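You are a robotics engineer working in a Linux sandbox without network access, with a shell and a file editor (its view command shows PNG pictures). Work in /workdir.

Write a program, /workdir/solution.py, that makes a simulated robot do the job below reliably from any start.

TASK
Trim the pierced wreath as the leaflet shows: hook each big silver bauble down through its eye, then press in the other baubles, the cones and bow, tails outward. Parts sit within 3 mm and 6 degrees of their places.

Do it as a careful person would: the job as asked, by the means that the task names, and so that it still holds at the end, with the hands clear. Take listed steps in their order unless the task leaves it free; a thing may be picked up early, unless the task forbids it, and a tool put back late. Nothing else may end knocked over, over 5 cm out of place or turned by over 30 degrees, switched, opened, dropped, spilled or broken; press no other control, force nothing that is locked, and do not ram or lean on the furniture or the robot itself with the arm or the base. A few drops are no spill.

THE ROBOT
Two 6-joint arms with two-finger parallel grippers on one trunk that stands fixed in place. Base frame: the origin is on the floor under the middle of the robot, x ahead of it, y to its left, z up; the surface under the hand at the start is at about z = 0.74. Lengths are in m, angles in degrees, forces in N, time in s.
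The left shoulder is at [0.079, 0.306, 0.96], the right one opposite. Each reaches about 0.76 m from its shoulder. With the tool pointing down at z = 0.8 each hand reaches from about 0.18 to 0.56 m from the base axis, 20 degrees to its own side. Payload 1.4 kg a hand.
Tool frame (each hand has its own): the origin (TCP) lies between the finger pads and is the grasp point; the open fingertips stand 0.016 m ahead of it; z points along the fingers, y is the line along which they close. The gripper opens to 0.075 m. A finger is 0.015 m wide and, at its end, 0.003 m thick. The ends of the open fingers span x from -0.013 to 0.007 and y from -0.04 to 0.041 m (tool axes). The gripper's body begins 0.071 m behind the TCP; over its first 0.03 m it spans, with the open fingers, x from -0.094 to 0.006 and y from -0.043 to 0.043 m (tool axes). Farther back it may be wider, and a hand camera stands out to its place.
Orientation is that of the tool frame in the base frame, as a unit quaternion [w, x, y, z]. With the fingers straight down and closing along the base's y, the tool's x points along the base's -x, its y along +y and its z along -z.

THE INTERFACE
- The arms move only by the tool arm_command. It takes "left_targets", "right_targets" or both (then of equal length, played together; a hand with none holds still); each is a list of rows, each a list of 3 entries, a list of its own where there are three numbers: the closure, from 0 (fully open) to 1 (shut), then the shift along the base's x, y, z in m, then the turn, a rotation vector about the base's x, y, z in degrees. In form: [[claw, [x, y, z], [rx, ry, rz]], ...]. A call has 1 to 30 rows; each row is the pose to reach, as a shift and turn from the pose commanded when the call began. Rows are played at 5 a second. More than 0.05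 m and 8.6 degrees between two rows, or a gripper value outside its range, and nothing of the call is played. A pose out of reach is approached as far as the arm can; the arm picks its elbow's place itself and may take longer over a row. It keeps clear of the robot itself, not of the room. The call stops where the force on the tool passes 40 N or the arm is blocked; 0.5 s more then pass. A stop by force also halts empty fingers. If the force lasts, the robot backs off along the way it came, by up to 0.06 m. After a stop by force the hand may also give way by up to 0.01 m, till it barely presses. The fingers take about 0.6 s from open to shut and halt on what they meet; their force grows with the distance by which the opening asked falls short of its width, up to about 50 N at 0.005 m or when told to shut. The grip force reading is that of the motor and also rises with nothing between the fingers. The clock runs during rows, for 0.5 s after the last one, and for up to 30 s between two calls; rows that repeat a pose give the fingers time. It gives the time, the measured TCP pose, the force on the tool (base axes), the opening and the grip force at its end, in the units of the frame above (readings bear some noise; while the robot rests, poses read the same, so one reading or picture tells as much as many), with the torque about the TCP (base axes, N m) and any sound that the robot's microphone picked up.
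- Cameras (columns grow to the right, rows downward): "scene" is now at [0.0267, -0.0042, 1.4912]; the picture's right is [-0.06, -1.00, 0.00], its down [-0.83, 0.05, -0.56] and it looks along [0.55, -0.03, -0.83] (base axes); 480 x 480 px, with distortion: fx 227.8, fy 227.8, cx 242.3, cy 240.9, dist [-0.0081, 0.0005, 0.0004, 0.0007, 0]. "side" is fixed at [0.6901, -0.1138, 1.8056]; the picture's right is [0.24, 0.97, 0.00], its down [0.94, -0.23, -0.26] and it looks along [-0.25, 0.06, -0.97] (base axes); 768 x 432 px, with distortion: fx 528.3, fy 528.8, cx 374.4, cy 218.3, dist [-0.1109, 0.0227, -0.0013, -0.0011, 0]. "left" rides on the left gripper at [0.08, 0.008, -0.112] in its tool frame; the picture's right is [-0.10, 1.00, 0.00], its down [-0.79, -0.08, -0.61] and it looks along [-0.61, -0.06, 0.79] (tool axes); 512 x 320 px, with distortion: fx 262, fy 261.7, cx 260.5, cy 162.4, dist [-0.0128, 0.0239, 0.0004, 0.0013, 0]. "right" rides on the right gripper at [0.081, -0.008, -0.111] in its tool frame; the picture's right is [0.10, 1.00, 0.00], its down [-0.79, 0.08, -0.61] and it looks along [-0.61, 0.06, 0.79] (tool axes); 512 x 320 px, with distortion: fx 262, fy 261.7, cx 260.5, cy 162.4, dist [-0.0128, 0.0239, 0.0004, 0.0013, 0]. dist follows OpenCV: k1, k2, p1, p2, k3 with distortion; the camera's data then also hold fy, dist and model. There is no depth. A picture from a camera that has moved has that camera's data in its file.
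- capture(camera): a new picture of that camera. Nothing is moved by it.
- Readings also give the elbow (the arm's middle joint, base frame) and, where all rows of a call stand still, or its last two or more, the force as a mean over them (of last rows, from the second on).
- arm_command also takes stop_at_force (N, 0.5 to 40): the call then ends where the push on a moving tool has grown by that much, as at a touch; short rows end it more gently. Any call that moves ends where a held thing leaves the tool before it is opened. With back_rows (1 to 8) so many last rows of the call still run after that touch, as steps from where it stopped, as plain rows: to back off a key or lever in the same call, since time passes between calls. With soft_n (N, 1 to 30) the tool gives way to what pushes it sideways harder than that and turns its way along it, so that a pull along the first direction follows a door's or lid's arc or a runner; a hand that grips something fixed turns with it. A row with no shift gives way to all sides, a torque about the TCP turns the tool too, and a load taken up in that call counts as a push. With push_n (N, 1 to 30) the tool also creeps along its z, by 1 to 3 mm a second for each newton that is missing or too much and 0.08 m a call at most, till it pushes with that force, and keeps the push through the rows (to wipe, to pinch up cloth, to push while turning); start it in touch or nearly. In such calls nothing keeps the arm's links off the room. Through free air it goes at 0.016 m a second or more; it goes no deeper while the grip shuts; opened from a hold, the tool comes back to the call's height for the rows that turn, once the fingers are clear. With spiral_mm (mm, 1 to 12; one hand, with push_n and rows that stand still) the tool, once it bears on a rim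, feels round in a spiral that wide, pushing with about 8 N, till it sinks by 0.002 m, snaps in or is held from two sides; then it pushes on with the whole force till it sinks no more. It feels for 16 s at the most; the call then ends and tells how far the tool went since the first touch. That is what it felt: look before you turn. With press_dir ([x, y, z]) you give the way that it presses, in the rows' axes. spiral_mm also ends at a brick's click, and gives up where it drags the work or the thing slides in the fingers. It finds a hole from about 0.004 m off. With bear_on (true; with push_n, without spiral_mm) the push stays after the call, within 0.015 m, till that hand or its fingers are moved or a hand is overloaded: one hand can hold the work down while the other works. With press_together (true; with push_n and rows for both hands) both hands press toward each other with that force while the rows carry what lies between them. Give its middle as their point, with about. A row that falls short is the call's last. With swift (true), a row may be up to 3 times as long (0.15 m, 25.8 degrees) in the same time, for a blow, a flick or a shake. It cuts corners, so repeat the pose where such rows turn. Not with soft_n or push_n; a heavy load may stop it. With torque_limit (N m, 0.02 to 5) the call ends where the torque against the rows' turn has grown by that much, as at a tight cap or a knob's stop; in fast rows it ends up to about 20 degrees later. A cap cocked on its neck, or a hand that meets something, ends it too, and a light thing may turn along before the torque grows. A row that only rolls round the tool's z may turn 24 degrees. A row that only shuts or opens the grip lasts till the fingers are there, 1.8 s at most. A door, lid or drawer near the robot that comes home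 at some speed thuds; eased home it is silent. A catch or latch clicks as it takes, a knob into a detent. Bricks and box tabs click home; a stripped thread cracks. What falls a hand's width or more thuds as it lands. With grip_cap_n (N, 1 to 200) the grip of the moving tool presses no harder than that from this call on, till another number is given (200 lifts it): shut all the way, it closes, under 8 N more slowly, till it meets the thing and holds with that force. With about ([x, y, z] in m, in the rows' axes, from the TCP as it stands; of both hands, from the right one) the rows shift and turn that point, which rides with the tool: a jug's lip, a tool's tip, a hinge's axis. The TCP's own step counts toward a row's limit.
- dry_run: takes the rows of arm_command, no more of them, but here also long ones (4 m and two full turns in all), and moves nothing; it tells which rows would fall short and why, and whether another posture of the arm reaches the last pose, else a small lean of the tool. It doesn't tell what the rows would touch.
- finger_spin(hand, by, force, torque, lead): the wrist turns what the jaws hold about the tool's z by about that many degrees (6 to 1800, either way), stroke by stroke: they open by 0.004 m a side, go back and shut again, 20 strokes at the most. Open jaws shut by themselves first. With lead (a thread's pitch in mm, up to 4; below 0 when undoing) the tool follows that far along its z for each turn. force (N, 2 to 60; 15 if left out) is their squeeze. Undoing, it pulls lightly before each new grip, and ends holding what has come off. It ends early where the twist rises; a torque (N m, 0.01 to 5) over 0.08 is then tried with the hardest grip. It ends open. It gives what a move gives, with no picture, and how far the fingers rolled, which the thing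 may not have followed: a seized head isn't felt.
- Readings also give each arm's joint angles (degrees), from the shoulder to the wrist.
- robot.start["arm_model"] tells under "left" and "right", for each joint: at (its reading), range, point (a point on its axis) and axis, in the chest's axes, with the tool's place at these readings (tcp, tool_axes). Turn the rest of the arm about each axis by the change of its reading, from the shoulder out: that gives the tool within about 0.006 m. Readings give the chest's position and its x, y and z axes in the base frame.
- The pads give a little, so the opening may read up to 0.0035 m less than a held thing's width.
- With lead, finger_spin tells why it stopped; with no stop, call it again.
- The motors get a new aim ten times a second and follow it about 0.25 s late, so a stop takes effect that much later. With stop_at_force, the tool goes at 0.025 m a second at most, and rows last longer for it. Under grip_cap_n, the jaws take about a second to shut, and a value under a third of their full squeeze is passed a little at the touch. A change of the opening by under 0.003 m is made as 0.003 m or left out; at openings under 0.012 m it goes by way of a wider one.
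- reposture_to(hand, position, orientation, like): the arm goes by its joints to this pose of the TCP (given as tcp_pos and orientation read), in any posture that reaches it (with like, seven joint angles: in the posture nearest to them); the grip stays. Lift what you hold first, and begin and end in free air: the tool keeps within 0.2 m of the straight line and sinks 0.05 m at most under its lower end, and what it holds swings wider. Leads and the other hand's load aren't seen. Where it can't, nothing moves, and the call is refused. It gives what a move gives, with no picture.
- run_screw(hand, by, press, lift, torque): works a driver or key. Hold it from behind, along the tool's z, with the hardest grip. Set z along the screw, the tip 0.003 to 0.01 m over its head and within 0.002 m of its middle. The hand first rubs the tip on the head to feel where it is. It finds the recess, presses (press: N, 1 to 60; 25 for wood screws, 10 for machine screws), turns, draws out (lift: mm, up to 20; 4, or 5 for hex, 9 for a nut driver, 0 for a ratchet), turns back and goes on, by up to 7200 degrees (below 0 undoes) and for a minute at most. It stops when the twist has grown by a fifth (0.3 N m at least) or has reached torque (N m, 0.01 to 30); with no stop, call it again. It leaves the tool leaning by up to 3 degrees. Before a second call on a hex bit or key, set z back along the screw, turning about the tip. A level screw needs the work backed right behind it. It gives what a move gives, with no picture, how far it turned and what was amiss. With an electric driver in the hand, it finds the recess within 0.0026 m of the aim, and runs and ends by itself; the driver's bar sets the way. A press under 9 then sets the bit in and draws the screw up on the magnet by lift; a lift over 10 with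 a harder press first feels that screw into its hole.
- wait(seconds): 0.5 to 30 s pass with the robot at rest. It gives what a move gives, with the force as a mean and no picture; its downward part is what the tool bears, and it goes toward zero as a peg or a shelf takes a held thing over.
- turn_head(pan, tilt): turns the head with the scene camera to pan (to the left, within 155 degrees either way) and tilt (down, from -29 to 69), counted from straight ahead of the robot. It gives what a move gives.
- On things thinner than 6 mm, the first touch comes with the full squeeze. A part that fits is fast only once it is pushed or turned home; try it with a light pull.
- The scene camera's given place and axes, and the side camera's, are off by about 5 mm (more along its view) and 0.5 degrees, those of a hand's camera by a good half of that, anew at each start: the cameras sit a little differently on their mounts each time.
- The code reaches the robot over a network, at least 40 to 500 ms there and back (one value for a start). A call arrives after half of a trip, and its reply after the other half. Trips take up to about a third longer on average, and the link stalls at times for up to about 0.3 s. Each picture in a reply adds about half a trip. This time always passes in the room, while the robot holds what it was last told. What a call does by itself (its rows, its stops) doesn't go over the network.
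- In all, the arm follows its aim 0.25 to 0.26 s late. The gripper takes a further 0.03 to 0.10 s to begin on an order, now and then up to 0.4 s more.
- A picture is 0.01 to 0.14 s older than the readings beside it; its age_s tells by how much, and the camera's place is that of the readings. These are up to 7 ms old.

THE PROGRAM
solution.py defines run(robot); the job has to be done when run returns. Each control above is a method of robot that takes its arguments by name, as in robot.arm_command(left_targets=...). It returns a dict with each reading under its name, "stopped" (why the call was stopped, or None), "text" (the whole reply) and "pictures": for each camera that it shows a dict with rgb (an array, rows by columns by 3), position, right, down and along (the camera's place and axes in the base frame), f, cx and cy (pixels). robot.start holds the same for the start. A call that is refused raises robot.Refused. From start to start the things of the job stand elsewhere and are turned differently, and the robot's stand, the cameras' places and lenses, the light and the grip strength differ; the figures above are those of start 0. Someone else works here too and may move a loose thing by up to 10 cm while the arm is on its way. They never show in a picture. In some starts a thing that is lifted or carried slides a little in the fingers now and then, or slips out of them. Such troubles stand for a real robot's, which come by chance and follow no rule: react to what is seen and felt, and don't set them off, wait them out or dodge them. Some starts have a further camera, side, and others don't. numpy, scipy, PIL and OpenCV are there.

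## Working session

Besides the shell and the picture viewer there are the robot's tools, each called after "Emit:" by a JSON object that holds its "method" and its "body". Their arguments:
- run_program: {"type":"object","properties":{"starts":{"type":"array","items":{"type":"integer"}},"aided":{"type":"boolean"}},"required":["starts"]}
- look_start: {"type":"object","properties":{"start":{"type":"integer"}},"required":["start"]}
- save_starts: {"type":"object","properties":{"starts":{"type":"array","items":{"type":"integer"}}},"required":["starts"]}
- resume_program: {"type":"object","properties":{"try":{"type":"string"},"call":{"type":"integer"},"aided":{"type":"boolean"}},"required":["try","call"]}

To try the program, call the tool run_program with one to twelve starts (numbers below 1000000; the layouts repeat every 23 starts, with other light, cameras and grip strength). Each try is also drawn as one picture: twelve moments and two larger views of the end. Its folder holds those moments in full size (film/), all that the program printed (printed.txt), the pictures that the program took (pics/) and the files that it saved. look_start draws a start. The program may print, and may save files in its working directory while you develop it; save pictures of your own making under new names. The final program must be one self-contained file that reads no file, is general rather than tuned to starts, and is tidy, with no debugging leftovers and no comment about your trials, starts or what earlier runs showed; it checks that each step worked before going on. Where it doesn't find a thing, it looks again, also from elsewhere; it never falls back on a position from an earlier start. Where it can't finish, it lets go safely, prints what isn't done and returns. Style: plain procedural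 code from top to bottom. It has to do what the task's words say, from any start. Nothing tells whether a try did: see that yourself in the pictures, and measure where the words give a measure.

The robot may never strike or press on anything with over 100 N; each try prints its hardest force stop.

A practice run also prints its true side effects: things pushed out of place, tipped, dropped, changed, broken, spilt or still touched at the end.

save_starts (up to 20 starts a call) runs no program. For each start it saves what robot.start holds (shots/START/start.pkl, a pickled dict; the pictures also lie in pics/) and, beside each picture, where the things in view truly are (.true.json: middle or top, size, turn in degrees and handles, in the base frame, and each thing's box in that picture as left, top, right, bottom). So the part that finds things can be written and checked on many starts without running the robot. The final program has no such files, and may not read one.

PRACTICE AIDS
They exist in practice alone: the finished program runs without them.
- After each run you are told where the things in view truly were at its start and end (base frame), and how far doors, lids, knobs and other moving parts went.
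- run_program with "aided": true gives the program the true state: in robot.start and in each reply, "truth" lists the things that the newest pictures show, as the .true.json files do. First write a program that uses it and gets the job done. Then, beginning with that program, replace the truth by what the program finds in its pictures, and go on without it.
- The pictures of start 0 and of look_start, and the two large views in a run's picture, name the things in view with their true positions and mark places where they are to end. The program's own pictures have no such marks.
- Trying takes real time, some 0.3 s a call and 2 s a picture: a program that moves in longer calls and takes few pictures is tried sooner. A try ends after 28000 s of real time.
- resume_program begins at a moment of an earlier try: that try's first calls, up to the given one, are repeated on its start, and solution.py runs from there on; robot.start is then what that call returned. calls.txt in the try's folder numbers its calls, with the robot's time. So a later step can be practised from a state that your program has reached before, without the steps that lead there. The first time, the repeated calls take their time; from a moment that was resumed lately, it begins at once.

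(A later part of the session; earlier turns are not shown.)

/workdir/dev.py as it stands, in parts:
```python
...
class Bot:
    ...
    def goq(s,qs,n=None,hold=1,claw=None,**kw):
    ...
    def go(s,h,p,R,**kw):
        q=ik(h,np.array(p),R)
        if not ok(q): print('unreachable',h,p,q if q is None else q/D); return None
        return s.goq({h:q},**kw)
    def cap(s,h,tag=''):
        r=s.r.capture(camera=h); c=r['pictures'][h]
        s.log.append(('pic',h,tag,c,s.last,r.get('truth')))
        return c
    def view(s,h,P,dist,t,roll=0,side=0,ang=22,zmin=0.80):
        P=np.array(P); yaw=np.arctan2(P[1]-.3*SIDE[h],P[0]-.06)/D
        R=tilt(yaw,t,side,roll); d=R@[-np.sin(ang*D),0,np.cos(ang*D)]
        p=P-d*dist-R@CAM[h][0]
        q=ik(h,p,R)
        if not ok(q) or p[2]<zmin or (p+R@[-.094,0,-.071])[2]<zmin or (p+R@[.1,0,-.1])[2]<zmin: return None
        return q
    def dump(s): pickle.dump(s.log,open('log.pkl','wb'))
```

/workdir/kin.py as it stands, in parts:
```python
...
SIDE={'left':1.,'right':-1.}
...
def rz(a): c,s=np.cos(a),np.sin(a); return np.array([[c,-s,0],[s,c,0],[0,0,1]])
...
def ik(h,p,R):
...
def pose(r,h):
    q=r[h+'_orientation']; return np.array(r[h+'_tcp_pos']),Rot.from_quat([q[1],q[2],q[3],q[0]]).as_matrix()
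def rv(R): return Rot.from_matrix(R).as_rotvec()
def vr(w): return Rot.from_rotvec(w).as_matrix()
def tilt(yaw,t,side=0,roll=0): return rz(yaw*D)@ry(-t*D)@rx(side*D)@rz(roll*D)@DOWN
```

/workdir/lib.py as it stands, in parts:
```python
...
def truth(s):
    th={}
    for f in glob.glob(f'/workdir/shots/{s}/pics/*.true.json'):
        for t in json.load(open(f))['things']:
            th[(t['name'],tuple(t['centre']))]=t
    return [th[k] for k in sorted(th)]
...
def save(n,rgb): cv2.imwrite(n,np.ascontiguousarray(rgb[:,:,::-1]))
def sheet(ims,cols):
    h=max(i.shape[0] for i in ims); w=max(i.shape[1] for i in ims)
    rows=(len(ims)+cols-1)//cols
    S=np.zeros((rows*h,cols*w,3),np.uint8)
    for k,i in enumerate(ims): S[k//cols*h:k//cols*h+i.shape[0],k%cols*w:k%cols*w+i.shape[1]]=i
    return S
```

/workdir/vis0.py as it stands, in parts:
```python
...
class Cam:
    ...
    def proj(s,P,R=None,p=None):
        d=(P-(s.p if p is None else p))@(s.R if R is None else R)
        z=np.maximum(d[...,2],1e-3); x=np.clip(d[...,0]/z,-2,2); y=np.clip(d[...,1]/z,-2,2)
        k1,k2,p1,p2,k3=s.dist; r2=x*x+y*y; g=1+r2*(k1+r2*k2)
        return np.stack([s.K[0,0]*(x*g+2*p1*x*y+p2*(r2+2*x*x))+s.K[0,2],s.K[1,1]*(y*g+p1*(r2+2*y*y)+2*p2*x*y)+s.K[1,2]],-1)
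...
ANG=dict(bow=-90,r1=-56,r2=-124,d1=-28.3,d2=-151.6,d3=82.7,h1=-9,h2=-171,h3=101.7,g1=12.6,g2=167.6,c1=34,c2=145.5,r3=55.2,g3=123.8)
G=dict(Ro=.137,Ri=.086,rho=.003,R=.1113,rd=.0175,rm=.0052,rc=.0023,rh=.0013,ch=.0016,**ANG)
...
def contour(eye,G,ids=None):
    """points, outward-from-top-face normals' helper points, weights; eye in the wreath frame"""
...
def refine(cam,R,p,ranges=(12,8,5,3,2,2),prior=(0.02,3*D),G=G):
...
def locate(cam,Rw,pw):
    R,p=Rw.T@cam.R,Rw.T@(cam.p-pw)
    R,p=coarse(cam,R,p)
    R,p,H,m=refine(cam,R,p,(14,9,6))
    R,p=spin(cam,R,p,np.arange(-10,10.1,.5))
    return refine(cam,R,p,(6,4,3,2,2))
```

Emit:
{"method": "run_program", "body": {"starts": [4,8,17], "aided": true}}

```text
start 4: the program ran to its end; ended at 284 s after 209 calls; force stops 0; side effects: none; picture: runs/007_start4/film.png
truly, at the start (base frame, m): pierced wreath middle [0.417, 0.037, 0.756], turned -90.0 degrees; big eyed bauble middle [0.303, 0.377, 0.786], turned -151.0 degrees; big eyed bauble middle [0.378, 0.374, 0.786], turned -151.0 degrees; big eyed bauble middle [0.453, 0.372, 0.786], turned -151.0 degrees; beaded wreath hook middle [0.212, 0.228, 0.744], turned 61.0 degrees; capless red bauble middle [0.28, -0.217, 0.782], turned -90.0 degrees; capless gold bauble middle [0.28, -0.289, 0.782], turned -90.0 degrees; beaded wreath hook middle [0.229, 0.351, 0.744], turned 22.0 degrees; capless red bauble middle [0.301, -0.363, 0.758], turned -34.0 degrees; capless gold bauble middle [0.418, -0.367, 0.758], turned -162.0 degrees; beaded wreath hook middle [0.342, 0.244, 0.744], turned 90.0 degrees; capless red bauble middle [0.404, -0.217, 0.782], turned -90.0 degrees; capless gold bauble middle [0.404, -0.289, 0.782], turned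 -90.0 degrees; stemmed pine cone middle [0.487, -0.16, 0.753], turned 96.0 degrees; stemmed pine cone middle [0.643, -0.206, 0.753], turned -169.0 degrees; velvet bow middle [0.614, -0.336, 0.754], turned -70.0 degrees
truly, at the end (base frame, m): pierced wreath middle [0.417, 0.037, 0.756], turned -90.0 degrees; big eyed bauble middle [0.303, 0.377, 0.786], turned -151.0 degrees; big eyed bauble middle [0.378, 0.374, 0.786], turned -151.0 degrees; big eyed bauble middle [0.453, 0.372, 0.786], turned -151.0 degrees; beaded wreath hook middle [0.212, 0.228, 0.744], turned 61.0 degrees; capless red bauble middle [0.28, -0.217, 0.782], turned -90.0 degrees; capless gold bauble middle [0.28, -0.289, 0.782], turned -90.0 degrees; beaded wreath hook middle [0.229, 0.351, 0.744], turned 22.0 degrees; capless red bauble middle [0.301, -0.363, 0.758], turned -34.0 degrees; capless gold bauble middle [0.418, -0.367, 0.758], turned -162.0 degrees; beaded wreath hook middle [0.342, 0.244, 0.744], turned 90.0 degrees; capless red bauble middle [0.404, -0.217, 0.782], turned -90.0 degrees; capless gold bauble middle [0.404, -0.289, 0.782], turned -90.0 degrees; stemmed pine cone middle [0.487, -0.16, 0.753], turned 96.0 degrees; stemmed pine cone middle [0.643, -0.206, 0.753], turned -169.0 degrees; velvet bow middle [0.614, -0.336, 0.754], turned -70.0 degrees

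start 8: the program ran to its end; ended at 239 s after 209 calls; force stops 0; side effects: none; picture: runs/007_start8/film.png
truly, at the start (base frame, m): pierced wreath middle [0.517, 0.037, 0.756], turned -90.0 degrees; big eyed bauble middle [0.396, 0.36, 0.786], turned -149.0 degrees; big eyed bauble middle [0.471, 0.36, 0.786], turned -149.0 degrees; big eyed bauble middle [0.546, 0.36, 0.786], turned -149.0 degrees; beaded wreath hook middle [0.674, 0.254, 0.744], turned -96.0 degrees; capless red bauble middle [0.38, -0.216, 0.782], turned -90.0 degrees; capless gold bauble middle [0.379, -0.348, 0.76], turned 40.0 degrees; beaded wreath hook middle [0.357, 0.241, 0.744], turned 67.0 degrees; capless red bauble middle [0.689, -0.247, 0.758], turned 93.0 degrees; capless gold bauble middle [0.442, -0.288, 0.782], turned -90.0 degrees; beaded wreath hook middle [0.332, 0.327, 0.744], turned -23.0 degrees; capless red bauble middle [0.529, -0.358, 0.758], turned -163.0 degrees; capless gold bauble middle [0.452, -0.379, 0.758], turned -91.0 degrees; stemmed pine cone middle [0.605, -0.165, 0.753], turned -104.0 degrees; stemmed pine cone middle [0.644, -0.395, 0.753], turned 145.0 degrees; velvet bow middle [0.61, -0.252, 0.77], turned -90.0 degrees
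truly, at the end (base frame, m): pierced wreath middle [0.517, 0.037, 0.756], turned -90.0 degrees; big eyed bauble middle [0.396, 0.36, 0.786], turned -149.0 degrees; big eyed bauble middle [0.471, 0.36, 0.786], turned -149.0 degrees; big eyed bauble middle [0.546, 0.36, 0.786], turned -149.0 degrees; beaded wreath hook middle [0.674, 0.254, 0.744], turned -96.0 degrees; capless red bauble middle [0.38, -0.216, 0.782], turned -90.0 degrees; capless gold bauble middle [0.379, -0.348, 0.76], turned 40.0 degrees; beaded wreath hook middle [0.357, 0.241, 0.744], turned 67.0 degrees; capless red bauble middle [0.689, -0.247, 0.758], turned 93.0 degrees; capless gold bauble middle [0.442, -0.288, 0.782], turned -90.0 degrees; beaded wreath hook middle [0.332, 0.327, 0.744], turned -23.0 degrees; capless red bauble middle [0.529, -0.358, 0.758], turned -163.0 degrees; capless gold bauble middle [0.452, -0.379, 0.758], turned -91.0 degrees; stemmed pine cone middle [0.605, -0.165, 0.753], turned -104.0 degrees; stemmed pine cone middle [0.644, -0.395, 0.753], turned 145.0 degrees; velvet bow middle [0.61, -0.252, 0.77], turned -90.0 degrees

start 17: the program ran to its end; ended at 248 s after 209 calls; force stops 0; side effects: none; picture: runs/007_start17/film.png
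truly, at the start (base frame, m): pierced wreath middle [0.411, 0.006, 0.756], turned -88.0 degrees; big eyed bauble middle [0.296, 0.31, 0.786], turned -149.0 degrees; big eyed bauble middle [0.371, 0.31, 0.786], turned -149.0 degrees; big eyed bauble middle [0.446, 0.31, 0.786], turned -149.0 degrees; beaded wreath hook middle [0.555, 0.201, 0.744], turned -94.0 degrees; capless red bauble middle [0.283, -0.253, 0.782], turned -88.0 degrees; capless gold bauble middle [0.343, -0.435, 0.758], turned 100.0 degrees; beaded wreath hook middle [0.328, 0.389, 0.744], turned -12.0 degrees; capless red bauble middle [0.501, -0.376, 0.759], turned 146.0 degrees; capless gold bauble middle [0.348, -0.323, 0.782], turned -88.0 degrees; beaded wreath hook middle [0.228, 0.335, 0.744], turned -56.0 degrees; capless red bauble middle [0.393, -0.18, 0.758], turned 88.0 degrees; capless gold bauble middle [0.397, -0.401, 0.758], turned 136.0 degrees; stemmed pine cone middle [0.227, -0.258, 0.753], turned 8.0 degrees; stemmed pine cone middle [0.466, -0.318, 0.778], turned -88.0 degrees; velvet bow middle [0.655, -0.294, 0.754], turned 148.0 degrees
truly, at the end (base frame, m): pierced wreath middle [0.411, 0.006, 0.756], turned -88.0 degrees; big eyed bauble middle [0.296, 0.31, 0.786], turned -149.0 degrees; big eyed bauble middle [0.371, 0.31, 0.786], turned -149.0 degrees; big eyed bauble middle [0.446, 0.31, 0.786], turned -149.0 degrees; beaded wreath hook middle [0.555, 0.201, 0.744], turned -94.0 degrees; capless red bauble middle [0.283, -0.253, 0.782], turned -88.0 degrees; capless gold bauble middle [0.343, -0.435, 0.758], turned 100.0 degrees; beaded wreath hook middle [0.328, 0.389, 0.744], turned -12.0 degrees; capless red bauble middle [0.501, -0.376, 0.759], turned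 146.0 degrees; capless gold bauble middle [0.348, -0.323, 0.782], turned -88.0 degrees; beaded wreath hook middle [0.228, 0.335, 0.744], turned -56.0 degrees; capless red bauble middle [0.393, -0.18, 0.758], turned 88.0 degrees; capless gold bauble middle [0.397, -0.401, 0.758], turned 136.0 degrees; stemmed pine cone middle [0.227, -0.258, 0.753], turned 8.0 degrees; stemmed pine cone middle [0.466, -0.318, 0.778], turned -88.0 degrees; velvet bow middle [0.655, -0.294, 0.754], turned 148.0 degrees
```

```bash
cd /workdir; cat > wm4.py <<'E'
from lib import *; from vis0 import *
import vis0
np.set_printoptions(precision=2,suppress=True,linewidth=200)
S=[]
for run,s in(('006',22),('007',4),('007',8),('007',17)):
    log=pickle.load(open(f'runs/{run}_start{s}/log.pkl','rb'))
    w=[t for t in truth(s) if 'pierced' in t['name']][0]
    W=np.r_[w['centre'][:2],.773]; RW=rz(w['yaw']*D)
    for i,l in enumerate(log):
        if l[0]=='pic' and l[2] in('wreath','near'):
            cam=Cam(l[3]); R,p,H,m=locate(cam,RW,W)
            ks=[int((m[4]==k).sum()) for k in range(4)]
            qc=log[i-1][1][l[1]]
            S.append(dict(s=s,h=l[1],c=l[3],R=R,p=p,H=H,W=W,RW=RW,r=l[4],qc=qc,n=ks,med=np.median(np.abs(m[-1]))))
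            if S[-1]['med']>.5 or ks[2]<20: print(s,l[1],ks,S[-1]['med'],rv(RW@R@cam.R.T)/D)
S=[s for s in S if s['med']<.5 and s['n'][2]>=20]
print(len(S))
# bundle: geometry
keys=[k for k in G if k not in('R','bow')]
for it in range(4):
    A=np.eye(len(keys))*1e-6;bb=np.zeros(len(keys)); meds=[]
    st=np.array([.01 if k in ANG else 1e-5 for k in keys])
    for s in S:
        cam=Cam(s['c']); R,p,H,m=refine(cam,s['R'],s['p'],(3,2),prior=(1,1)); s['R'],s['p'],s['H']=R,p,H
        idx,uv,n,w,K,r=m; meds.append(np.median(np.abs(r)))
        f=lambda G_,R_,p_:((cam.proj(contour(p,G_)[0][idx],R_,p_)-uv)*n).sum(1)
        r=f(G,R,p); P=contour(p,G)[0][idx]
        Jp=np.stack([((cam.proj(P,vr(e[:3])@R,p+e[3:])-uv)*n).sum(1)-r for e in np.eye(6)*1e-5],1)
        Jg=np.stack([f({**G,k:G[k]+d},R,p)-r for k,d in zip(keys,st)],1); Jg[np.abs(Jg)>.1]=0
        ww=np.sqrt(w/(1+(r/.5)**2))
        Q,_=np.linalg.qr(Jp*ww[:,None]); Jg=Jg*ww[:,None]; Jg-=Q@(Q.T@Jg)
        A+=Jg.T@Jg; bb+=Jg.T@(r*ww)
    dx=-np.linalg.solve(A,bb)*st
    for k,d in zip(keys,dx): G[k]+=d
    print(np.mean(meds),{k:round(float(v),2 if k in ANG else 5) for k,v in G.items()})
pickle.dump((S,G),open('wviews.pkl','wb'))
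E
time python3 wm4.py
```

```text
4 left [161, 59, 34, 14] 0.5980666408959963 [ 2.32 -1.26  0.57]
4 right [186, 88, 76, 26] 0.5013767978408696 [ 1.78 -0.45 -1.42]
4 right [88, 5, 26, 5] 0.7228047233518559 [ 0.46  0.11 -0.19]
4 right [109, 22, 19, 11] 0.6506252241972951 [-0.14 -0.31  3.84]
8 left [109, 17, 33, 2] 0.525736107774789 [ 0.38 -4.03 10.33]
8 left [118, 29, 12, 13] 0.6140614549125561 [0.91 2.25 2.51]
8 left [151, 64, 51, 21] 0.5266014259059701 [-3.27 -1.16  0.45]
8 right [102, 25, 27, 12] 0.7145575405978623 [-1.57  2.93  5.3 ]
8 right [104, 12, 26, 8] 0.6644656220845665 [-0.05  3.16  6.99]
8 right [90, 15, 28, 15] 0.5004172229818047 [-0.68  2.1  -4.95]
8 right [63, 10, 17, 5] 0.43702452317688645 [-0.41  3.3   3.6 ]
8 right [98, 18, 23, 8] 0.6703030532060905 [ 5.22  2.49 12.93]
8 right [163, 48, 46, 15] 0.6681633112484362 [-1.25 -0.27 -1.42]
8 right [115, 24, 31, 9] 0.5235391727436244 [ 2.56  2.69 -0.7 ]
8 right [102, 19, 21, 5] 0.5861608770312148 [ 0.76 -1.09 -7.13]
8 right [92, 21, 20, 10] 0.73421379569769 [-0.54 -1.1  -5.75]
8 right [139, 55, 33, 17] 0.5799867136803241 [ 0.3   5.96 -1.04]
8 right [82, 18, 28, 10] 0.5575117781093732 [-0.65  3.7  -0.03]
8 right [147, 30, 38, 11] 0.6509934706671208 [ 1.89  3.   -3.32]
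17 left [185, 67, 57, 23] 0.5768962253620351 [ 0.14  0.09 -3.42]
17 right [101, 19, 26, 13] 0.5971137555036659 [-2.85  1.43 -2.97]
17 right [162, 29, 45, 13] 0.6888221897879009 [-0.29  0.45  2.9 ]
17 right [138, 19, 35, 7] 0.5005349261412301 [-2.11  1.38 -6.7 ]
17 right [167, 32, 28, 15] 0.5958416320468138 [0.95 1.22 1.68]
17 right [112, 31, 19, 7] 0.6758500380617555 [-1.5  -1.68 -3.21]
17 right [167, 29, 46, 17] 0.5605458691675278 [ 0.31  4.32 -0.51]
17 right [187, 38, 50, 18] 0.505409237822334 [-1.13  0.19 -0.48]
198
0.33875391621173506 {'Ro': 0.13636, 'Ri': 0.08624, 'rho': 0.00278, 'R': 0.1113, 'rd': 0.01764, 'rm': 0.00548, 'rc': 0.00225, 'rh': 0.00142, 'ch': 0.00168, 'bow': -90.0, 'r1': -55.98, 'r2': -123.99, 'd1': -28.43, 'd2': -151.52, 'd3': 82.53, 'h1': -9.19, 'h2': -170.9, 'h3': 101.75, 'g1': 12.49, 'g2': 167.53, 'c1': 33.73, 'c2': 145.47, 'r3': 55.02, 'g3': 123.62}
0.21116965752427083 {'Ro': 0.13616, 'Ri': 0.08633, 'rho': 0.00265, 'R': 0.1113, 'rd': 0.01767, 'rm': 0.00555, 'rc': 0.00223, 'rh': 0.00148, 'ch': 0.0017, 'bow': -90.0, 'r1': -55.98, 'r2': -124.0, 'd1': -28.47, 'd2': -151.51, 'd3': 82.49, 'h1': -9.26, 'h2': -170.87, 'h3': 101.77, 'g1': 12.45, 'g2': 167.52, 'c1': 33.63, 'c2': 145.46, 'r3': 54.97, 'g3': 123.56}
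0.19799547601534945 {'Ro': 0.13609, 'Ri': 0.08636, 'rho': 0.00258, 'R': 0.1113, 'rd': 0.01768, 'rm': 0.00557, 'rc': 0.00222, 'rh': 0.00151, 'ch': 0.00171, 'bow': -90.0, 'r1': -55.98, 'r2': -124.0, 'd1': -28.48, 'd2': -151.51, 'd3': 82.47, 'h1': -9.29, 'h2': -170.85, 'h3': 101.78, 'g1': 12.43, 'g2': 167.51, 'c1': 33.59, 'c2': 145.46, 'r3': 54.95, 'g3': 123.54}
0.19675353931066167 {'Ro': 0.13607, 'Ri': 0.08637, 'rho': 0.00255, 'R': 0.1113, 'rd': 0.01768, 'rm': 0.00557, 'rc': 0.00221, 'rh': 0.00153, 'ch': 0.0017, 'bow': -90.0, 'r1': -55.99, 'r2': -124.01, 'd1': -28.48, 'd2': -151.51, 'd3': 82.46, 'h1': -9.3, 'h2': -170.84, 'h3': 101.79, 'g1': 12.43, 'g2': 167.51, 'c1': 33.58, 'c2': 145.46, 'r3': 54.95, 'g3': 123.54}
real	0m33.754s
user	0m32.959s
sys	0m0.940s
```

```bash
cd /workdir; cat > wm5.py <<'E'
from lib import *; from vis0 import *; from dev import CAM
from scipy.optimize import least_squares
np.set_printoptions(precision=2,suppress=True,linewidth=200)
S,G=pickle.load(open('wviews.pkl','rb'))
def frames(h,q):
    A=[];O=[];C=[]
    R=rz(q[0]); p=np.array([.06,.3*SIDE[h],.96]); A.append(R[:,2]);O.append(p); p=p+R@[.02,0,0]
    A.append(R[:,1]);O.append(p); R=R@ry(q[1]); C.append(p+R@[0,0,.13]); p=p+R@[0,0,.264]
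    A.append(R[:,1]);O.append(p); R=R@ry(q[2]-np.pi/2); C.append(p+R@[.125,0,.05]); p=p+R@[.245,0,.06]
    A.append(R[:,1]);O.append(p); R=R@ry(q[3]-np.pi/2); C.append(p+R@[.0,0,-.055]); p=p+R@[0,0,-.074]
    A.append(R[:,0]);O.append(p); R=R@rx(q[4]); C.append(p); A.append(R[:,2]);O.append(p); R=R@rz(q[5])@DOWN; C.append(p+R@[.02,0,.07])
    return np.array(A),np.array(O),np.array(C)
M=np.array([1.47,.98,.47,.4,.75])
def grav(h,q):
    A,O,C=frames(h,q)
    return np.array([0]+[sum(M[k]*np.cross(C[k]-O[j],[0,0,-9.81])@A[j] for k in range(j-1,5)) for j in range(1,6)])
for s in S:
    cam=Cam(s['c']); h=s['h']; R=cam.R@CAM[h][1].T; p=cam.p-R@CAM[h][0]
    s['q']=ik(h,p,R); s['g']=grav(h,s['q']); s['lag']=s['qc']-s['q']
    s['Rt']=s['RW']@s['R']; s['pt']=s['RW']@s['p']+s['W']
def model(x,s,use):
    h=s['h']; o=x[5:].reshape(2,-1)[0 if h=='left' else 1]
    dq=o[:6]*D+(o[12:18]*D*s['g']/[1,6,5,1,.5,.15] if 'g' in use else 0)+(o[18:24]*D*np.clip(s['lag']/(D*np.array([.4,1.3,.9,.9,.7,.85])),-1,1) if 'b' in use else 0)+(o[24:30]*D*np.tanh(s['g']/.05) if 's' in use else 0)
    p,R=fk(h,s['q']+dq)
    pc=p+R@(CAM[h][0]+o[6:9]*1e-3); Rc=R@vr(o[9:12]*D)@CAM[h][1]
    Rw=rz(x[3]*D); pt=Rw@s['RW']@s['p']*(1+x[4]*.01)+s['W']+x[:3]*1e-3
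    return np.r_[(pc-pt)*1e3,rv(Rc@(Rw@s['Rt']).T)/D]
if __name__=='__main__':
  for st in(4,8,17,22):
    T=[s for s in S if s['s']==st]
    for use in('','g','gb','gbs'):
        sig=np.r_[1,1,3,.5,1,np.tile(np.r_[[1.5]*6,[3]*3,[.4]*3,[1]*18],2)]
        f=lambda x:np.r_[np.concatenate([model(x,s,use)/[1,1,1,.2,.2,.2] for s in T]),x/sig]
        o=least_squares(f,np.zeros(65),loss='soft_l1'); r=np.array([model(o.x,s,use) for s in T])
        print(st,use,'mad',np.median(np.abs(r),0)*1.48,'w',o.x[:5])
        if use in('gbs',):
            for k in o.x[5:].reshape(2,-1): print('   off',k[:6],'mnt',k[6:12],'g',k[13:18],'b',k[18:24],'s',k[27:])
E
time python3 wm5.py
```

```text
4  mad [0.67 1.04 1.09 0.13 0.12 0.25] w [-0.2  15.27 -4.49  2.24  0.69]
4 g mad [0.63 0.98 0.81 0.1  0.11 0.24] w [-0.46 14.7  -2.54  2.19  0.79]
4 gb mad [0.42 0.58 0.77 0.1  0.09 0.12] w [-0.43 14.11 -1.4   2.12  0.63]
4 gbs mad [0.45 0.57 0.84 0.1  0.1  0.12] w [-0.49 14.01 -1.44  2.11  0.59]
   off [ 1.98 -0.41  0.27  1.9   0.91  0.33] mnt [ 0.92 -0.13 -0.39  0.02  0.05 -0.02] g [0.18 0.24 0.32 0.05 0.03] b [-0.19 -0.07  0.02 -0.04 -0.09 -0.1 ] s [0.06 0.01 0.03]
   off [ 1.58 -0.42  0.49 -1.64  1.13 -0.54] mnt [ 2.37  1.29  0.01  0.16  0.23 -0.01] g [ 0.46 -1.12  0.43 -0.07 -0.5 ] b [-0.23 -0.02 -0.01 -0.04 -0.05 -0.11] s [-0.04  0.07  0.37]
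8  mad [0.78 1.41 0.89 0.19 0.12 0.25] w [ -0.33 -12.83  -3.12  -1.63   0.84]
8 g mad [0.59 1.45 0.81 0.11 0.15 0.23] w [ -0.97 -12.2   -0.94  -1.62   0.83]
8 gb mad [0.66 0.58 0.63 0.11 0.1  0.15] w [ -1.   -12.44  -0.42  -1.7    0.56]
8 gbs mad [0.65 0.6  0.57 0.09 0.11 0.14] w [ -0.96 -12.47  -0.43  -1.7    0.59]
   off [-0.51 -1.28  0.6  -1.89 -2.89 -1.06] mnt [-2.91 -0.23 -0.14  0.05 -0.1   0.07] g [0.43 0.05 0.39 0.57 0.34] b [-0.2  -0.06 -0.05 -0.07 -0.09 -0.07] s [-0.04 -0.06 -0.18]
   off [-2.   -0.03 -0.22  3.3  -0.13 -1.66] mnt [-0.27 -2.41 -0.22  0.15  0.14  0.16] g [ 0.23  0.03 -0.08 -0.02 -0.18] b [-0.24 -0.07  0.07  0.05 -0.09 -0.03] s [ 0.82  0.11 -0.02]
17  mad [0.76 0.97 0.72 0.1  0.12 0.21] w [-4.72 -6.27 -4.53 -1.26  0.97]
17 g mad [0.62 0.87 0.55 0.08 0.1  0.22] w [-5.1  -6.44 -2.63 -1.28  1.03]
17 gb mad [0.3  0.38 0.56 0.09 0.12 0.14] w [-5.07 -7.16 -1.61 -1.35  0.97]
17 gbs mad [0.37 0.4  0.56 0.07 0.1  0.14] w [-5.13 -7.16 -1.68 -1.36  0.96]
   off [-1.35 -0.71  0.03 -1.09 -0.38 -3.48] mnt [-2.83 -1.3  -0.22 -0.26 -0.1   0.15] g [ 0.27  0.51  0.32 -0.06 -0.14] b [-0.2  -0.01 -0.01 -0.08 -0.1  -0.05] s [0.01 0.02 0.16]
   off [-1.98 -0.05 -0.34  3.78  1.11 -0.13] mnt [ 1.34  1.3   0.89  0.08  0.15 -0.04] g [0.41 0.02 0.12 0.1  0.09] b [-0.28 -0.06 -0.   -0.04 -0.   -0.04] s [ 0.12  0.03 -0.  ]
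22  mad [0.96 1.27 0.89 0.19 0.14 0.16] w [-4.51  1.02 -0.75  0.36  0.58]
22 g mad [0.81 1.21 0.73 0.15 0.09 0.17] w [-4.71  0.94 -1.47  0.34  0.68]
22 gb mad [0.76 0.9  0.42 0.11 0.08 0.13] w [-4.11  2.04 -1.55  0.39  0.81]
22 gbs mad [0.9  0.7  0.41 0.11 0.09 0.13] w [-4.18  2.03 -1.72  0.39  0.81]
   off [ 0.2   0.12 -0.31  2.39  1.97  3.37] mnt [-1.97 -2.32  3.61 -0.07  0.3  -0.03] g [ 0.13  0.09  0.18 -0.08 -0.08] b [-0.2  -0.03  0.16  0.12 -0.16 -0.01] s [ 0.11 -0.03 -0.07]
   off [-0.15 -0.38 -0.2   0.85  0.4   0.03] mnt [-1.37 -1.91 -0.47 -0.05  0.08  0.06] g [ 0.47  0.23  0.17 -0.1  -0.03] b [-0.19 -0.    0.29  0.21 -0.12 -0.22] s [ 0.05 -0.04 -0.1 ]
real	1m16.152s
user	1m39.413s
sys	0m0.144s
```

```bash
cd /workdir; cat > wm6.py <<'E'
from wm5 import *
def model(x,s,use):
    h=s['h']; o=x[5:].reshape(2,-1)[0 if h=='left' else 1]
    dq=o[:6]*D+(o[12:18]*D*s['g']/[1,6,5,1,.5,.15] if 'g' in use else 0)+(o[18:24]*D*np.clip(s['lag']/(D*np.array([.4,1.3,.9,.9,.7,.85])),-1,1) if 'b' in use else 0)
    p,R=fk(h,s['q']+dq)
    b=np.array([.06,.3*SIDE[h],.92])
    if 't' in use: Rb=vr(np.r_[o[27:29],0]*D); p=b+Rb@(p-b); R=Rb@R
    if 'p' in use: p=p+o[24:27]*1e-3
    pc=p+R@(CAM[h][0]+o[6:9]*1e-3); Rc=R@vr(o[9:12]*D)@CAM[h][1]
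    Rw=rz(x[3]*D); pt=Rw@s['RW']@s['p']*(.112/.1113+x[4]*.01)+s['W']+x[:3]*1e-3-[0,0,.001]
    return np.r_[(pc-pt)*1e3,rv(Rc@(Rw@s['Rt']).T)/D]
for st in(4,8,17,22):
    T=[s for s in S if s['s']==st]
    for use in('gbp','gbpt'):
        sig=np.r_[.3,.3,.3,.3,.5,np.tile(np.r_[[2]*6,[3]*3,[.4]*3,[1]*12,[10]*3,1,1],2)]
        def f(x):
            r=np.concatenate([model(x,s,use)/[.6,.6,.6,.1,.1,.1] for s in T]); return np.r_[r/(1+r*r/4)**.25,x/sig]
        o=least_squares(f,np.zeros(63),max_nfev=12); r=np.array([model(o.x,s,use) for s in T])
        print(st,use,'mad',np.median(np.abs(r),0)*1.48,'w',o.x[:5],o.cost)
        for k in o.x[5:].reshape(2,-1): print('   off',k[:6],'mnt',k[6:12],'g',k[13:18],'b',k[18:24],'base',k[24:])
E
time OMP_NUM_THREADS=1 python3 wm6.py
```

```text
4 gbp mad [0.48 0.58 0.77 0.08 0.08 0.11] w [ 0.    0.   -0.    0.09  0.04] 179.23697184441033
   off [ 0.01 -0.98  0.43  2.1   0.9   0.3 ] mnt [ 1.08 -0.15 -0.8   0.01  0.06 -0.  ] g [0.32 0.18 0.54 0.12 0.1 ] b [-0.18 -0.07  0.02 -0.03 -0.09 -0.1 ] base [ 9.73 -2.18 -0.97 -0.   -0.  ]
   off [-0.5   0.09  0.5  -2.06  1.14 -0.52] mnt [ 2.48  1.15  0.56  0.15  0.26 -0.03] g [ 0.26 -0.85  0.25  0.13  0.31] b [-0.23 -0.03 -0.01 -0.02 -0.05 -0.1 ] base [-12.82  -1.56   3.81   0.     0.  ]
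4 gbpt mad [0.37 0.5  0.4  0.07 0.07 0.05] w [ 0.    0.   -0.    0.09  0.06] 91.41982422973416
   off [-0.03 -0.57  0.21  1.92  0.52  0.38] mnt [ 1.17 -0.08 -0.85  0.02  0.07 -0.01] g [0.29 0.42 0.38 0.17 0.04] b [-0.2  -0.07 -0.01 -0.05 -0.1  -0.12] base [10.19 -1.23  0.03  0.21 -0.42]
   off [-0.46  0.48 -0.46 -2.21  1.89 -0.83] mnt [ 2.61  1.2  -0.08  0.12  0.24 -0.02] g [0.16 0.29 0.19 0.38 0.05] b [-0.21 -0.06 -0.04 -0.06 -0.05 -0.09] base [-10.54  -2.21   3.41  -0.39  -0.86]
8 gbp mad [0.39 0.4  0.57 0.07 0.08 0.15] w [-0.    0.   -0.   -0.07  0.13] 503.7232547652546
   off [ 0.91 -1.48  0.6  -1.62 -2.83 -0.91] mnt [-2.76 -0.29 -0.35  0.06 -0.14  0.04] g [ 0.4  -0.17  0.43  0.36 -0.03] b [-0.2  -0.07 -0.05 -0.07 -0.09 -0.06] base [-7.01  1.38 -1.02 -0.   -0.  ]
   off [ 0.08  0.12  0.07  3.56 -0.22 -2.05] mnt [-0.34 -2.27 -0.04  0.18  0.19  0.17] g [ 0.22  0.    0.08  0.32 -0.26] b [-0.23 -0.09  0.02  0.   -0.07 -0.09] base [12.51 -3.75  2.56  0.    0.  ]
8 gbpt mad [0.49 0.37 0.26 0.06 0.08 0.08] w [-0.01  0.   -0.   -0.06  0.24] 461.94126695983243
   off [ 0.92 -0.96  0.38 -1.79 -3.33 -0.75] mnt [-2.46 -0.16 -0.41  0.06 -0.11  0.03] g [ 0.38 -0.14  0.34  0.39  0.01] b [-0.2  -0.05 -0.02 -0.04 -0.09 -0.07] base [-7.44  2.93  0.85  0.41 -0.37]
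   off [ 0.07  1.24 -0.26  3.32  0.16 -2.12] mnt [-0.1  -2.21 -0.28  0.12  0.23  0.17] g [ 0.13  0.47  0.07  0.62 -0.14] b [-0.23 -0.09  0.    0.01 -0.09 -0.09] base [13.56 -3.79  3.08  0.2  -1.03]
17 gbp mad [0.34 0.38 0.56 0.09 0.1  0.14] w [-0.01  0.    0.   -0.07  0.15] 149.2790790896433
   off [ 0.03 -1.25  0.24 -1.02 -0.39 -3.53] mnt [-3.03 -1.2  -0.03 -0.26 -0.09  0.18] g [0.34 0.37 0.38 0.   0.22] b [-0.19 -0.02 -0.02 -0.08 -0.1  -0.06] base [-1.56 -1.55 -0.06 -0.   -0.  ]
   off [-0.66 -0.75 -0.26  3.7   1.11 -0.17] mnt [ 1.19  1.43  0.93  0.08  0.18 -0.05] g [0.6  0.21 0.43 0.22 0.08] b [-0.27 -0.09 -0.04 -0.07 -0.01 -0.03] base [13.39  0.4  -0.29  0.    0.  ]
17 gbpt mad [0.31 0.32 0.27 0.07 0.09 0.06] w [-0.01  0.    0.   -0.07  0.1 ] 86.08361702949605
   off [-0.01 -0.87  0.22 -1.04 -0.8  -3.38] mnt [-3.02 -1.07  0.18 -0.24 -0.08  0.17] g [0.37 0.3  0.36 0.17 0.11] b [-0.19 -0.06 -0.03 -0.09 -0.1  -0.07] base [-0.93 -0.59  0.11  0.14 -0.54]
   off [-0.68 -0.22  0.12  3.71  1.64 -0.19] mnt [ 1.15  1.39  0.9   0.06  0.2  -0.05] g [ 0.35  0.07  0.53  0.42 -0.02] b [-0.25 -0.11 -0.03 -0.06 -0.03 -0.08] base [15.15  0.42 -1.39 -0.17 -0.69]
22 gbp mad [0.51 0.55 0.35 0.07 0.08 0.1 ] w [-0.01  0.   -0.    0.03  0.06] 80.34357708721542
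   off [-0.13 -0.51  0.45  2.29  2.03  3.36] mnt [-1.11 -2.54  3.24 -0.03  0.18 -0.04] g [ 0.23 -0.13  0.67 -0.33  0.06] b [-0.2  -0.05  0.13  0.16 -0.22 -0.05] base [ 8.57 -1.47 -0.46 -0.    0.  ]
   off [-0.53 -0.27 -0.84  0.9   0.39  0.07] mnt [-1.55 -2.23  0.41 -0.05  0.11  0.09] g [ 0.42  0.53  0.25 -0.15 -0.22] b [-0.2   0.03  0.36  0.25 -0.11 -0.2 ] base [0.86 0.31 1.66 0.   0.  ]
22 gbpt mad [0.61 0.49 0.47 0.07 0.06 0.06] w [-0.02  0.   -0.    0.03 -0.15] 47.294436278318734
   off [-0.37 -0.5   0.44  1.97  1.37  3.65] mnt [-0.92 -2.55  3.79 -0.01  0.24 -0.05] g [ 0.3   0.29  0.65 -0.13  0.02] b [-0.22 -0.07  0.01  0.08 -0.22 -0.06] base [11.52  0.86  0.54  0.46 -0.62]
   off [-0.36  0.45 -0.08  0.43  1.06 -0.3 ] mnt [-1.08 -1.41 -0.2  -0.11  0.1   0.07] g [ 0.26  0.41  0.21 -0.08 -0.23] b [-0.21 -0.08  0.02  0.03 -0.13 -0.14] base [ 5.22 -1.16  1.67 -0.14 -1.03]
real	0m36.014s
user	0m35.266s
sys	0m0.272s
```

```bash
cd /workdir; cat >> wm6.py <<'E'
    pickle.dump(o.x,open(f'cal{st}.pkl','wb'))
E
OMP_NUM_THREADS=1 python3 wm6.py >/dev/null; cat > solution.py <<'E'
import sys; sys.path.insert(0,'/workdir')
from dev import *
def run(robot):
    b=Bot(robot)
    home={h:ik(h,np.array([.3,.42*SIDE[h],.96]),tilt(0,0)) for h in SIDE}
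    b.goq(home)
    for o,h in(('right','left'),('left','right')):
        s=SIDE[h]
        P=np.array([.42,.07*s,.97])
        b.go(h,P+[0,0,-.05],tilt(-30*s,0))
        for d,t in((.33,60),(.25,60)):
            q=b.view(o,P,d,t,ang=24); print(q/D); b.goq({o:q},hold=2)
            for claw in((0,) if d>.3 else (0,.5,1)):
                for roll in(-100,-55,-10,35,80,110):
                    b.go(h,P+[0,0,-.05 if d>.3 else -.02],tilt(-30*s,0,0,roll*s),hold=3,claw=claw); b.cap(o,'grip')
                    if roll==80: b.cap(h,'own')
        b.goq(home,claw=0)
    b.dump()
E
```

```text
(no output)
```

Emit:
{"method": "run_program", "body": {"starts": [17], "aided": true}}

```text
start 17: the program ran to its end; ended at 168 s after 101 calls; force stops 0; side effects: none; picture: runs/008_start17/film.png
truly, at the start (base frame, m): pierced wreath middle [0.411, 0.006, 0.756], turned -88.0 degrees; big eyed bauble middle [0.296, 0.31, 0.786], turned -149.0 degrees; big eyed bauble middle [0.371, 0.31, 0.786], turned -149.0 degrees; big eyed bauble middle [0.446, 0.31, 0.786], turned -149.0 degrees; beaded wreath hook middle [0.555, 0.201, 0.744], turned -94.0 degrees; capless red bauble middle [0.283, -0.253, 0.782], turned -88.0 degrees; capless gold bauble middle [0.343, -0.435, 0.758], turned 100.0 degrees; beaded wreath hook middle [0.328, 0.389, 0.744], turned -12.0 degrees; capless red bauble middle [0.501, -0.376, 0.759], turned 146.0 degrees; capless gold bauble middle [0.348, -0.323, 0.782], turned -88.0 degrees; beaded wreath hook middle [0.228, 0.335, 0.744], turned -56.0 degrees; capless red bauble middle [0.393, -0.18, 0.758], turned 88.0 degrees; capless gold bauble middle [0.397, -0.401, 0.758], turned 136.0 degrees; stemmed pine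 cone middle [0.227, -0.258, 0.753], turned 8.0 degrees; stemmed pine cone middle [0.466, -0.318, 0.778], turned -88.0 degrees; velvet bow middle [0.655, -0.294, 0.754], turned 148.0 degrees
truly, at the end (base frame, m): pierced wreath middle [0.411, 0.006, 0.756], turned -88.0 degrees; big eyed bauble middle [0.296, 0.31, 0.786], turned -149.0 degrees; big eyed bauble middle [0.371, 0.31, 0.786], turned -149.0 degrees; big eyed bauble middle [0.446, 0.31, 0.786], turned -149.0 degrees; beaded wreath hook middle [0.555, 0.201, 0.744], turned -94.0 degrees; capless red bauble middle [0.283, -0.253, 0.782], turned -88.0 degrees; capless gold bauble middle [0.343, -0.435, 0.758], turned 100.0 degrees; beaded wreath hook middle [0.328, 0.389, 0.744], turned -12.0 degrees; capless red bauble middle [0.501, -0.376, 0.759], turned 146.0 degrees; capless gold bauble middle [0.348, -0.323, 0.782], turned -88.0 degrees; beaded wreath hook middle [0.228, 0.335, 0.744], turned -56.0 degrees; capless red bauble middle [0.393, -0.18, 0.758], turned 88.0 degrees; capless gold bauble middle [0.397, -0.401, 0.758], turned 136.0 degrees; stemmed pine cone middle [0.227, -0.258, 0.753], turned 8.0 degrees; stemmed pine cone middle [0.466, -0.318, 0.778], turned -88.0 degrees; velvet bow middle [0.655, -0.294, 0.754], turned 148.0 degrees
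[ 47.96189967 -30.34161092 136.69309373  13.66643471  -1.88528884
  -1.08893058]
[ 47.34827949 -10.65562007 126.16985687   4.49500194  -1.35394963
  -0.78187299]
unreachable left [0.42 0.07 0.95] [-36.96617013  45.09430882  48.63641606  86.26927512  -0.
 -48.03382987]
unreachable left [0.42 0.07 0.95] [-33.26604968  51.92557851  36.31467603  91.75974546  -0.
  -6.73395032]
unreachable left [0.42 0.07 0.95] [-29.25086873  48.08258327  43.33223449  88.58518223  -0.
  34.25086873]
unreachable left [0.42 0.07 0.95] [-36.96617013  45.09430882  48.63641606  86.26927512  -0.
 -48.03382987]
unreachable left [0.42 0.07 0.95] [-33.26604968  51.92557851  36.31467603  91.75974546  -0.
  -6.73395032]
unreachable left [0.42 0.07 0.95] [-29.25086873  48.08258327  43.33223449  88.58518223  -0.
  34.25086873]
unreachable left [0.42 0.07 0.95] [-36.96617013  45.09430882  48.63641606  86.26927512  -0.
 -48.03382987]
unreachable left [0.42 0.07 0.95] [-33.26604968  51.92557851  36.31467603  91.75974546  -0.
  -6.73395032]
unreachable left [0.42 0.07 0.95] [-29.25086873  48.08258327  43.33223449  88.58518223  -0.
  34.25086873]
[-47.96562579 -30.43331711 136.69071013  13.76058591   1.88851518
   1.09079566]
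[-47.35020069 -10.74476098 126.19490345   4.559119     1.35561329
   0.78283413]
unreachable right [ 0.42 -0.07  0.95] [36.96617013 45.09430882 48.63641606 86.26927512 -0.         48.03382987]
unreachable right [ 0.42 -0.07  0.95] [33.26604968 51.92557851 36.31467603 91.75974546 -0.          6.73395032]
unreachable right [ 0.42 -0.07  0.95] [ 29.25086873  48.08258327  43.33223449  88.58518223  -0.
 -34.25086873]
unreachable right [ 0.42 -0.07  0.95] [36.96617013 45.09430882 48.63641606 86.26927512 -0.         48.03382987]
unreachable right [ 0.42 -0.07  0.95] [33.26604968 51.92557851 36.31467603 91.75974546 -0.          6.73395032]
unreachable right [ 0.42 -0.07  0.95] [ 29.25086873  48.08258327  43.33223449  88.58518223  -0.
 -34.25086873]
unreachable right [ 0.42 -0.07  0.95] [36.96617013 45.09430882 48.63641606 86.26927512 -0.         48.03382987]
unreachable right [ 0.42 -0.07  0.95] [33.26604968 51.92557851 36.31467603 91.75974546 -0.          6.73395032]
unreachable right [ 0.42 -0.07  0.95] [ 29.25086873  48.08258327  43.33223449  88.58518223  -0.
 -34.25086873]
```

```bash
cd /workdir; cat > gr.py <<'E'
from wm5 import *
X=pickle.load(open('cal17.pkl','rb'))
def true_tool(h,q,qc):
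    o=X[5:].reshape(2,-1)[0 if h=='left' else 1]
    dq=o[:6]*D+o[12:18]*D*grav(h,q)/[1,6,5,1,.5,.15]+o[18:24]*D*np.clip((qc-q)/(D*np.array([.4,1.3,.9,.9,.7,.85])),-1,1)
    p,R=fk(h,q+dq); b=np.array([.06,.3*SIDE[h],.92]); Rb=vr(np.r_[o[27:29],0]*D); p=b+Rb@(p-b)+o[24:27]*1e-3; R=Rb@R
    return p,R,p+R@(CAM[h][0]+o[6:9]*1e-3),R@vr(o[9:12]*D)@CAM[h][1]
log=pickle.load(open('runs/008_start17/log.pkl','rb'))
V=[]
for i,l in enumerate(log):
    if l[0]=='move': qc=l[1]
    if l[0]=='pic':
        o=l[1]; h=o if l[2]=='own' else [k for k in SIDE if k!=o][0]
        _,_,pc,Rc=true_tool(o,ik(o,*pose(l[4],o)),qc[o]); p,R,_,_=true_tool(h,ik(h,*pose(l[4],h)),qc[h])
        cam=Cam(l[3],R.T@Rc,R.T@(pc-p)); V.append((cam,l[4][h+'_finger_gap'],l[2],h))
def ortho(cam,ax,val,ur,zr,res):
    u=np.arange(*ur,res); z=np.arange(*zr,res); U,Z=np.meshgrid(u,z)
    P=np.stack([U,0*U+val,Z] if ax=='y' else [0*U+val,U,Z],-1)
    uv=cam.proj(P).astype(np.float32); im=cv2.remap(cam.rgb,uv[...,0],uv[...,1],cv2.INTER_CUBIC)
    im=(255*(im/255.)**.6).astype(np.uint8)
    g=0.02 if res>.0003 else .01
    for k in np.arange(-.3,.3,g):
        x=int(round((k-ur[0])/res)); y=int(round((k-zr[0])/res)); col=(255,0,0) if abs(k)<1e-6 else (0,200,255)
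        if 0<=x<len(u): im[::3,x]=col; cv2.putText(im,'%d'%round(k*1000),(x+1,10),0,.33,(255,255,0))
        if 0<=y<len(z): im[y,::3]=col; cv2.putText(im,'%d'%round(k*1000),(0,y-1),0,.33,(255,255,0))
    return im
if __name__=='__main__':
    for i,v in enumerate(V): print(i,v[3],v[2],v[1],v[0].p*1000)
    save('v/a.png',sheet([(255*(V[i][0].rgb/255.)**.7).astype(np.uint8) for i in(0,1,2,3,4,6)],3))
E
python3 gr.py | head -30
```

```text
0 left grip 0.075 [-333.03   -4.77  -82.2 ]
1 left grip 0.075 [-240.37 -222.35  -71.32]
2 left grip 0.075 [ -14.04 -329.08  -71.75]
3 left grip 0.075 [ 223.71 -241.47  -83.65]
4 left grip 0.075 [326.9  -13.89 -81.52]
5 left own 0.075 [  77.08    6.63 -110.82]
6 left grip 0.075 [289.91 151.99 -80.13]
7 left grip 0.075 [-260.44    3.62  -29.3 ]
8 left grip 0.075 [-260.44    3.62  -29.3 ]
9 left grip 0.075 [-260.44    3.62  -29.3 ]
10 left grip 0.075 [-260.44    3.62  -29.3 ]
11 left grip 0.075 [250.82 -15.57 -30.59]
12 left own 0.075 [  77.08    6.63 -110.82]
13 left grip 0.075 [224.63 113.01 -38.12]
14 left grip 0.037 [-257.38    0.69  -31.02]
15 left grip 0.037 [-257.38    0.69  -31.02]
16 left grip 0.037 [-257.38    0.69  -31.02]
17 left grip 0.037 [-257.38    0.69  -31.02]
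18 left grip 0.037 [249.16 -14.87 -30.87]
19 left own 0.037 [  77.08    6.63 -110.82]
20 left grip 0.037 [222.54 113.   -40.24]
21 left grip 0.0 [-258.36    0.8   -31.71]
22 left grip 0.0 [-258.36    0.8   -31.71]
23 left grip 0.0 [-258.36    0.8   -31.71]
24 left grip 0.0 [-258.36    0.8   -31.71]
25 left grip 0.0 [248.33 -12.98 -31.92]
26 left own 0.0 [  77.08    6.63 -110.82]
27 left grip 0.0 [220.97 113.26 -40.75]
28 right grip 0.075 [-340.29   33.74  -87.98]
29 right grip 0.075 [-224.38  249.81  -72.96]
```

View /workdir/v/a.png

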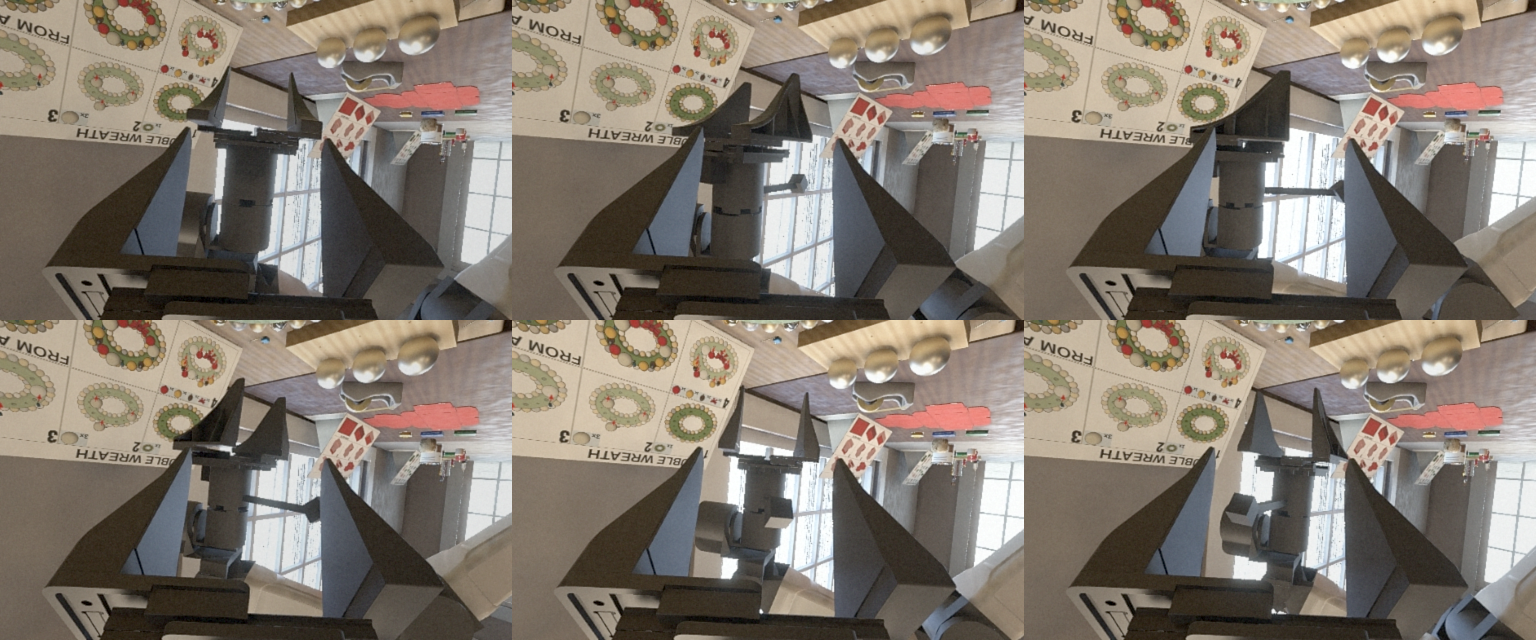

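```bash
cd /workdir; python3 - <<'E'
from gr import *
a=[ortho(V[2][0],'y',0,(-.13,.13),(-.27,.03),.0005),ortho(V[4][0],'x',-.03,(-.13,.13),(-.27,.03),.0005),ortho(V[30][0],'y',0,(-.13,.13),(-.27,.03),.0005)]
b=[ortho(V[2][0],'y',-.04,(-.115,.015),(-.1,.025),.00025),ortho(V[11][0],'x',0,(-.075,.075),(-.1,.025),.00025),ortho(V[25][0],'x',0,(-.065,.065),(-.1,.025),.00025)]
save('v/a.png',sheet([np.hstack(a),np.hstack(b)],1))
E
```

```text
(no output)
```

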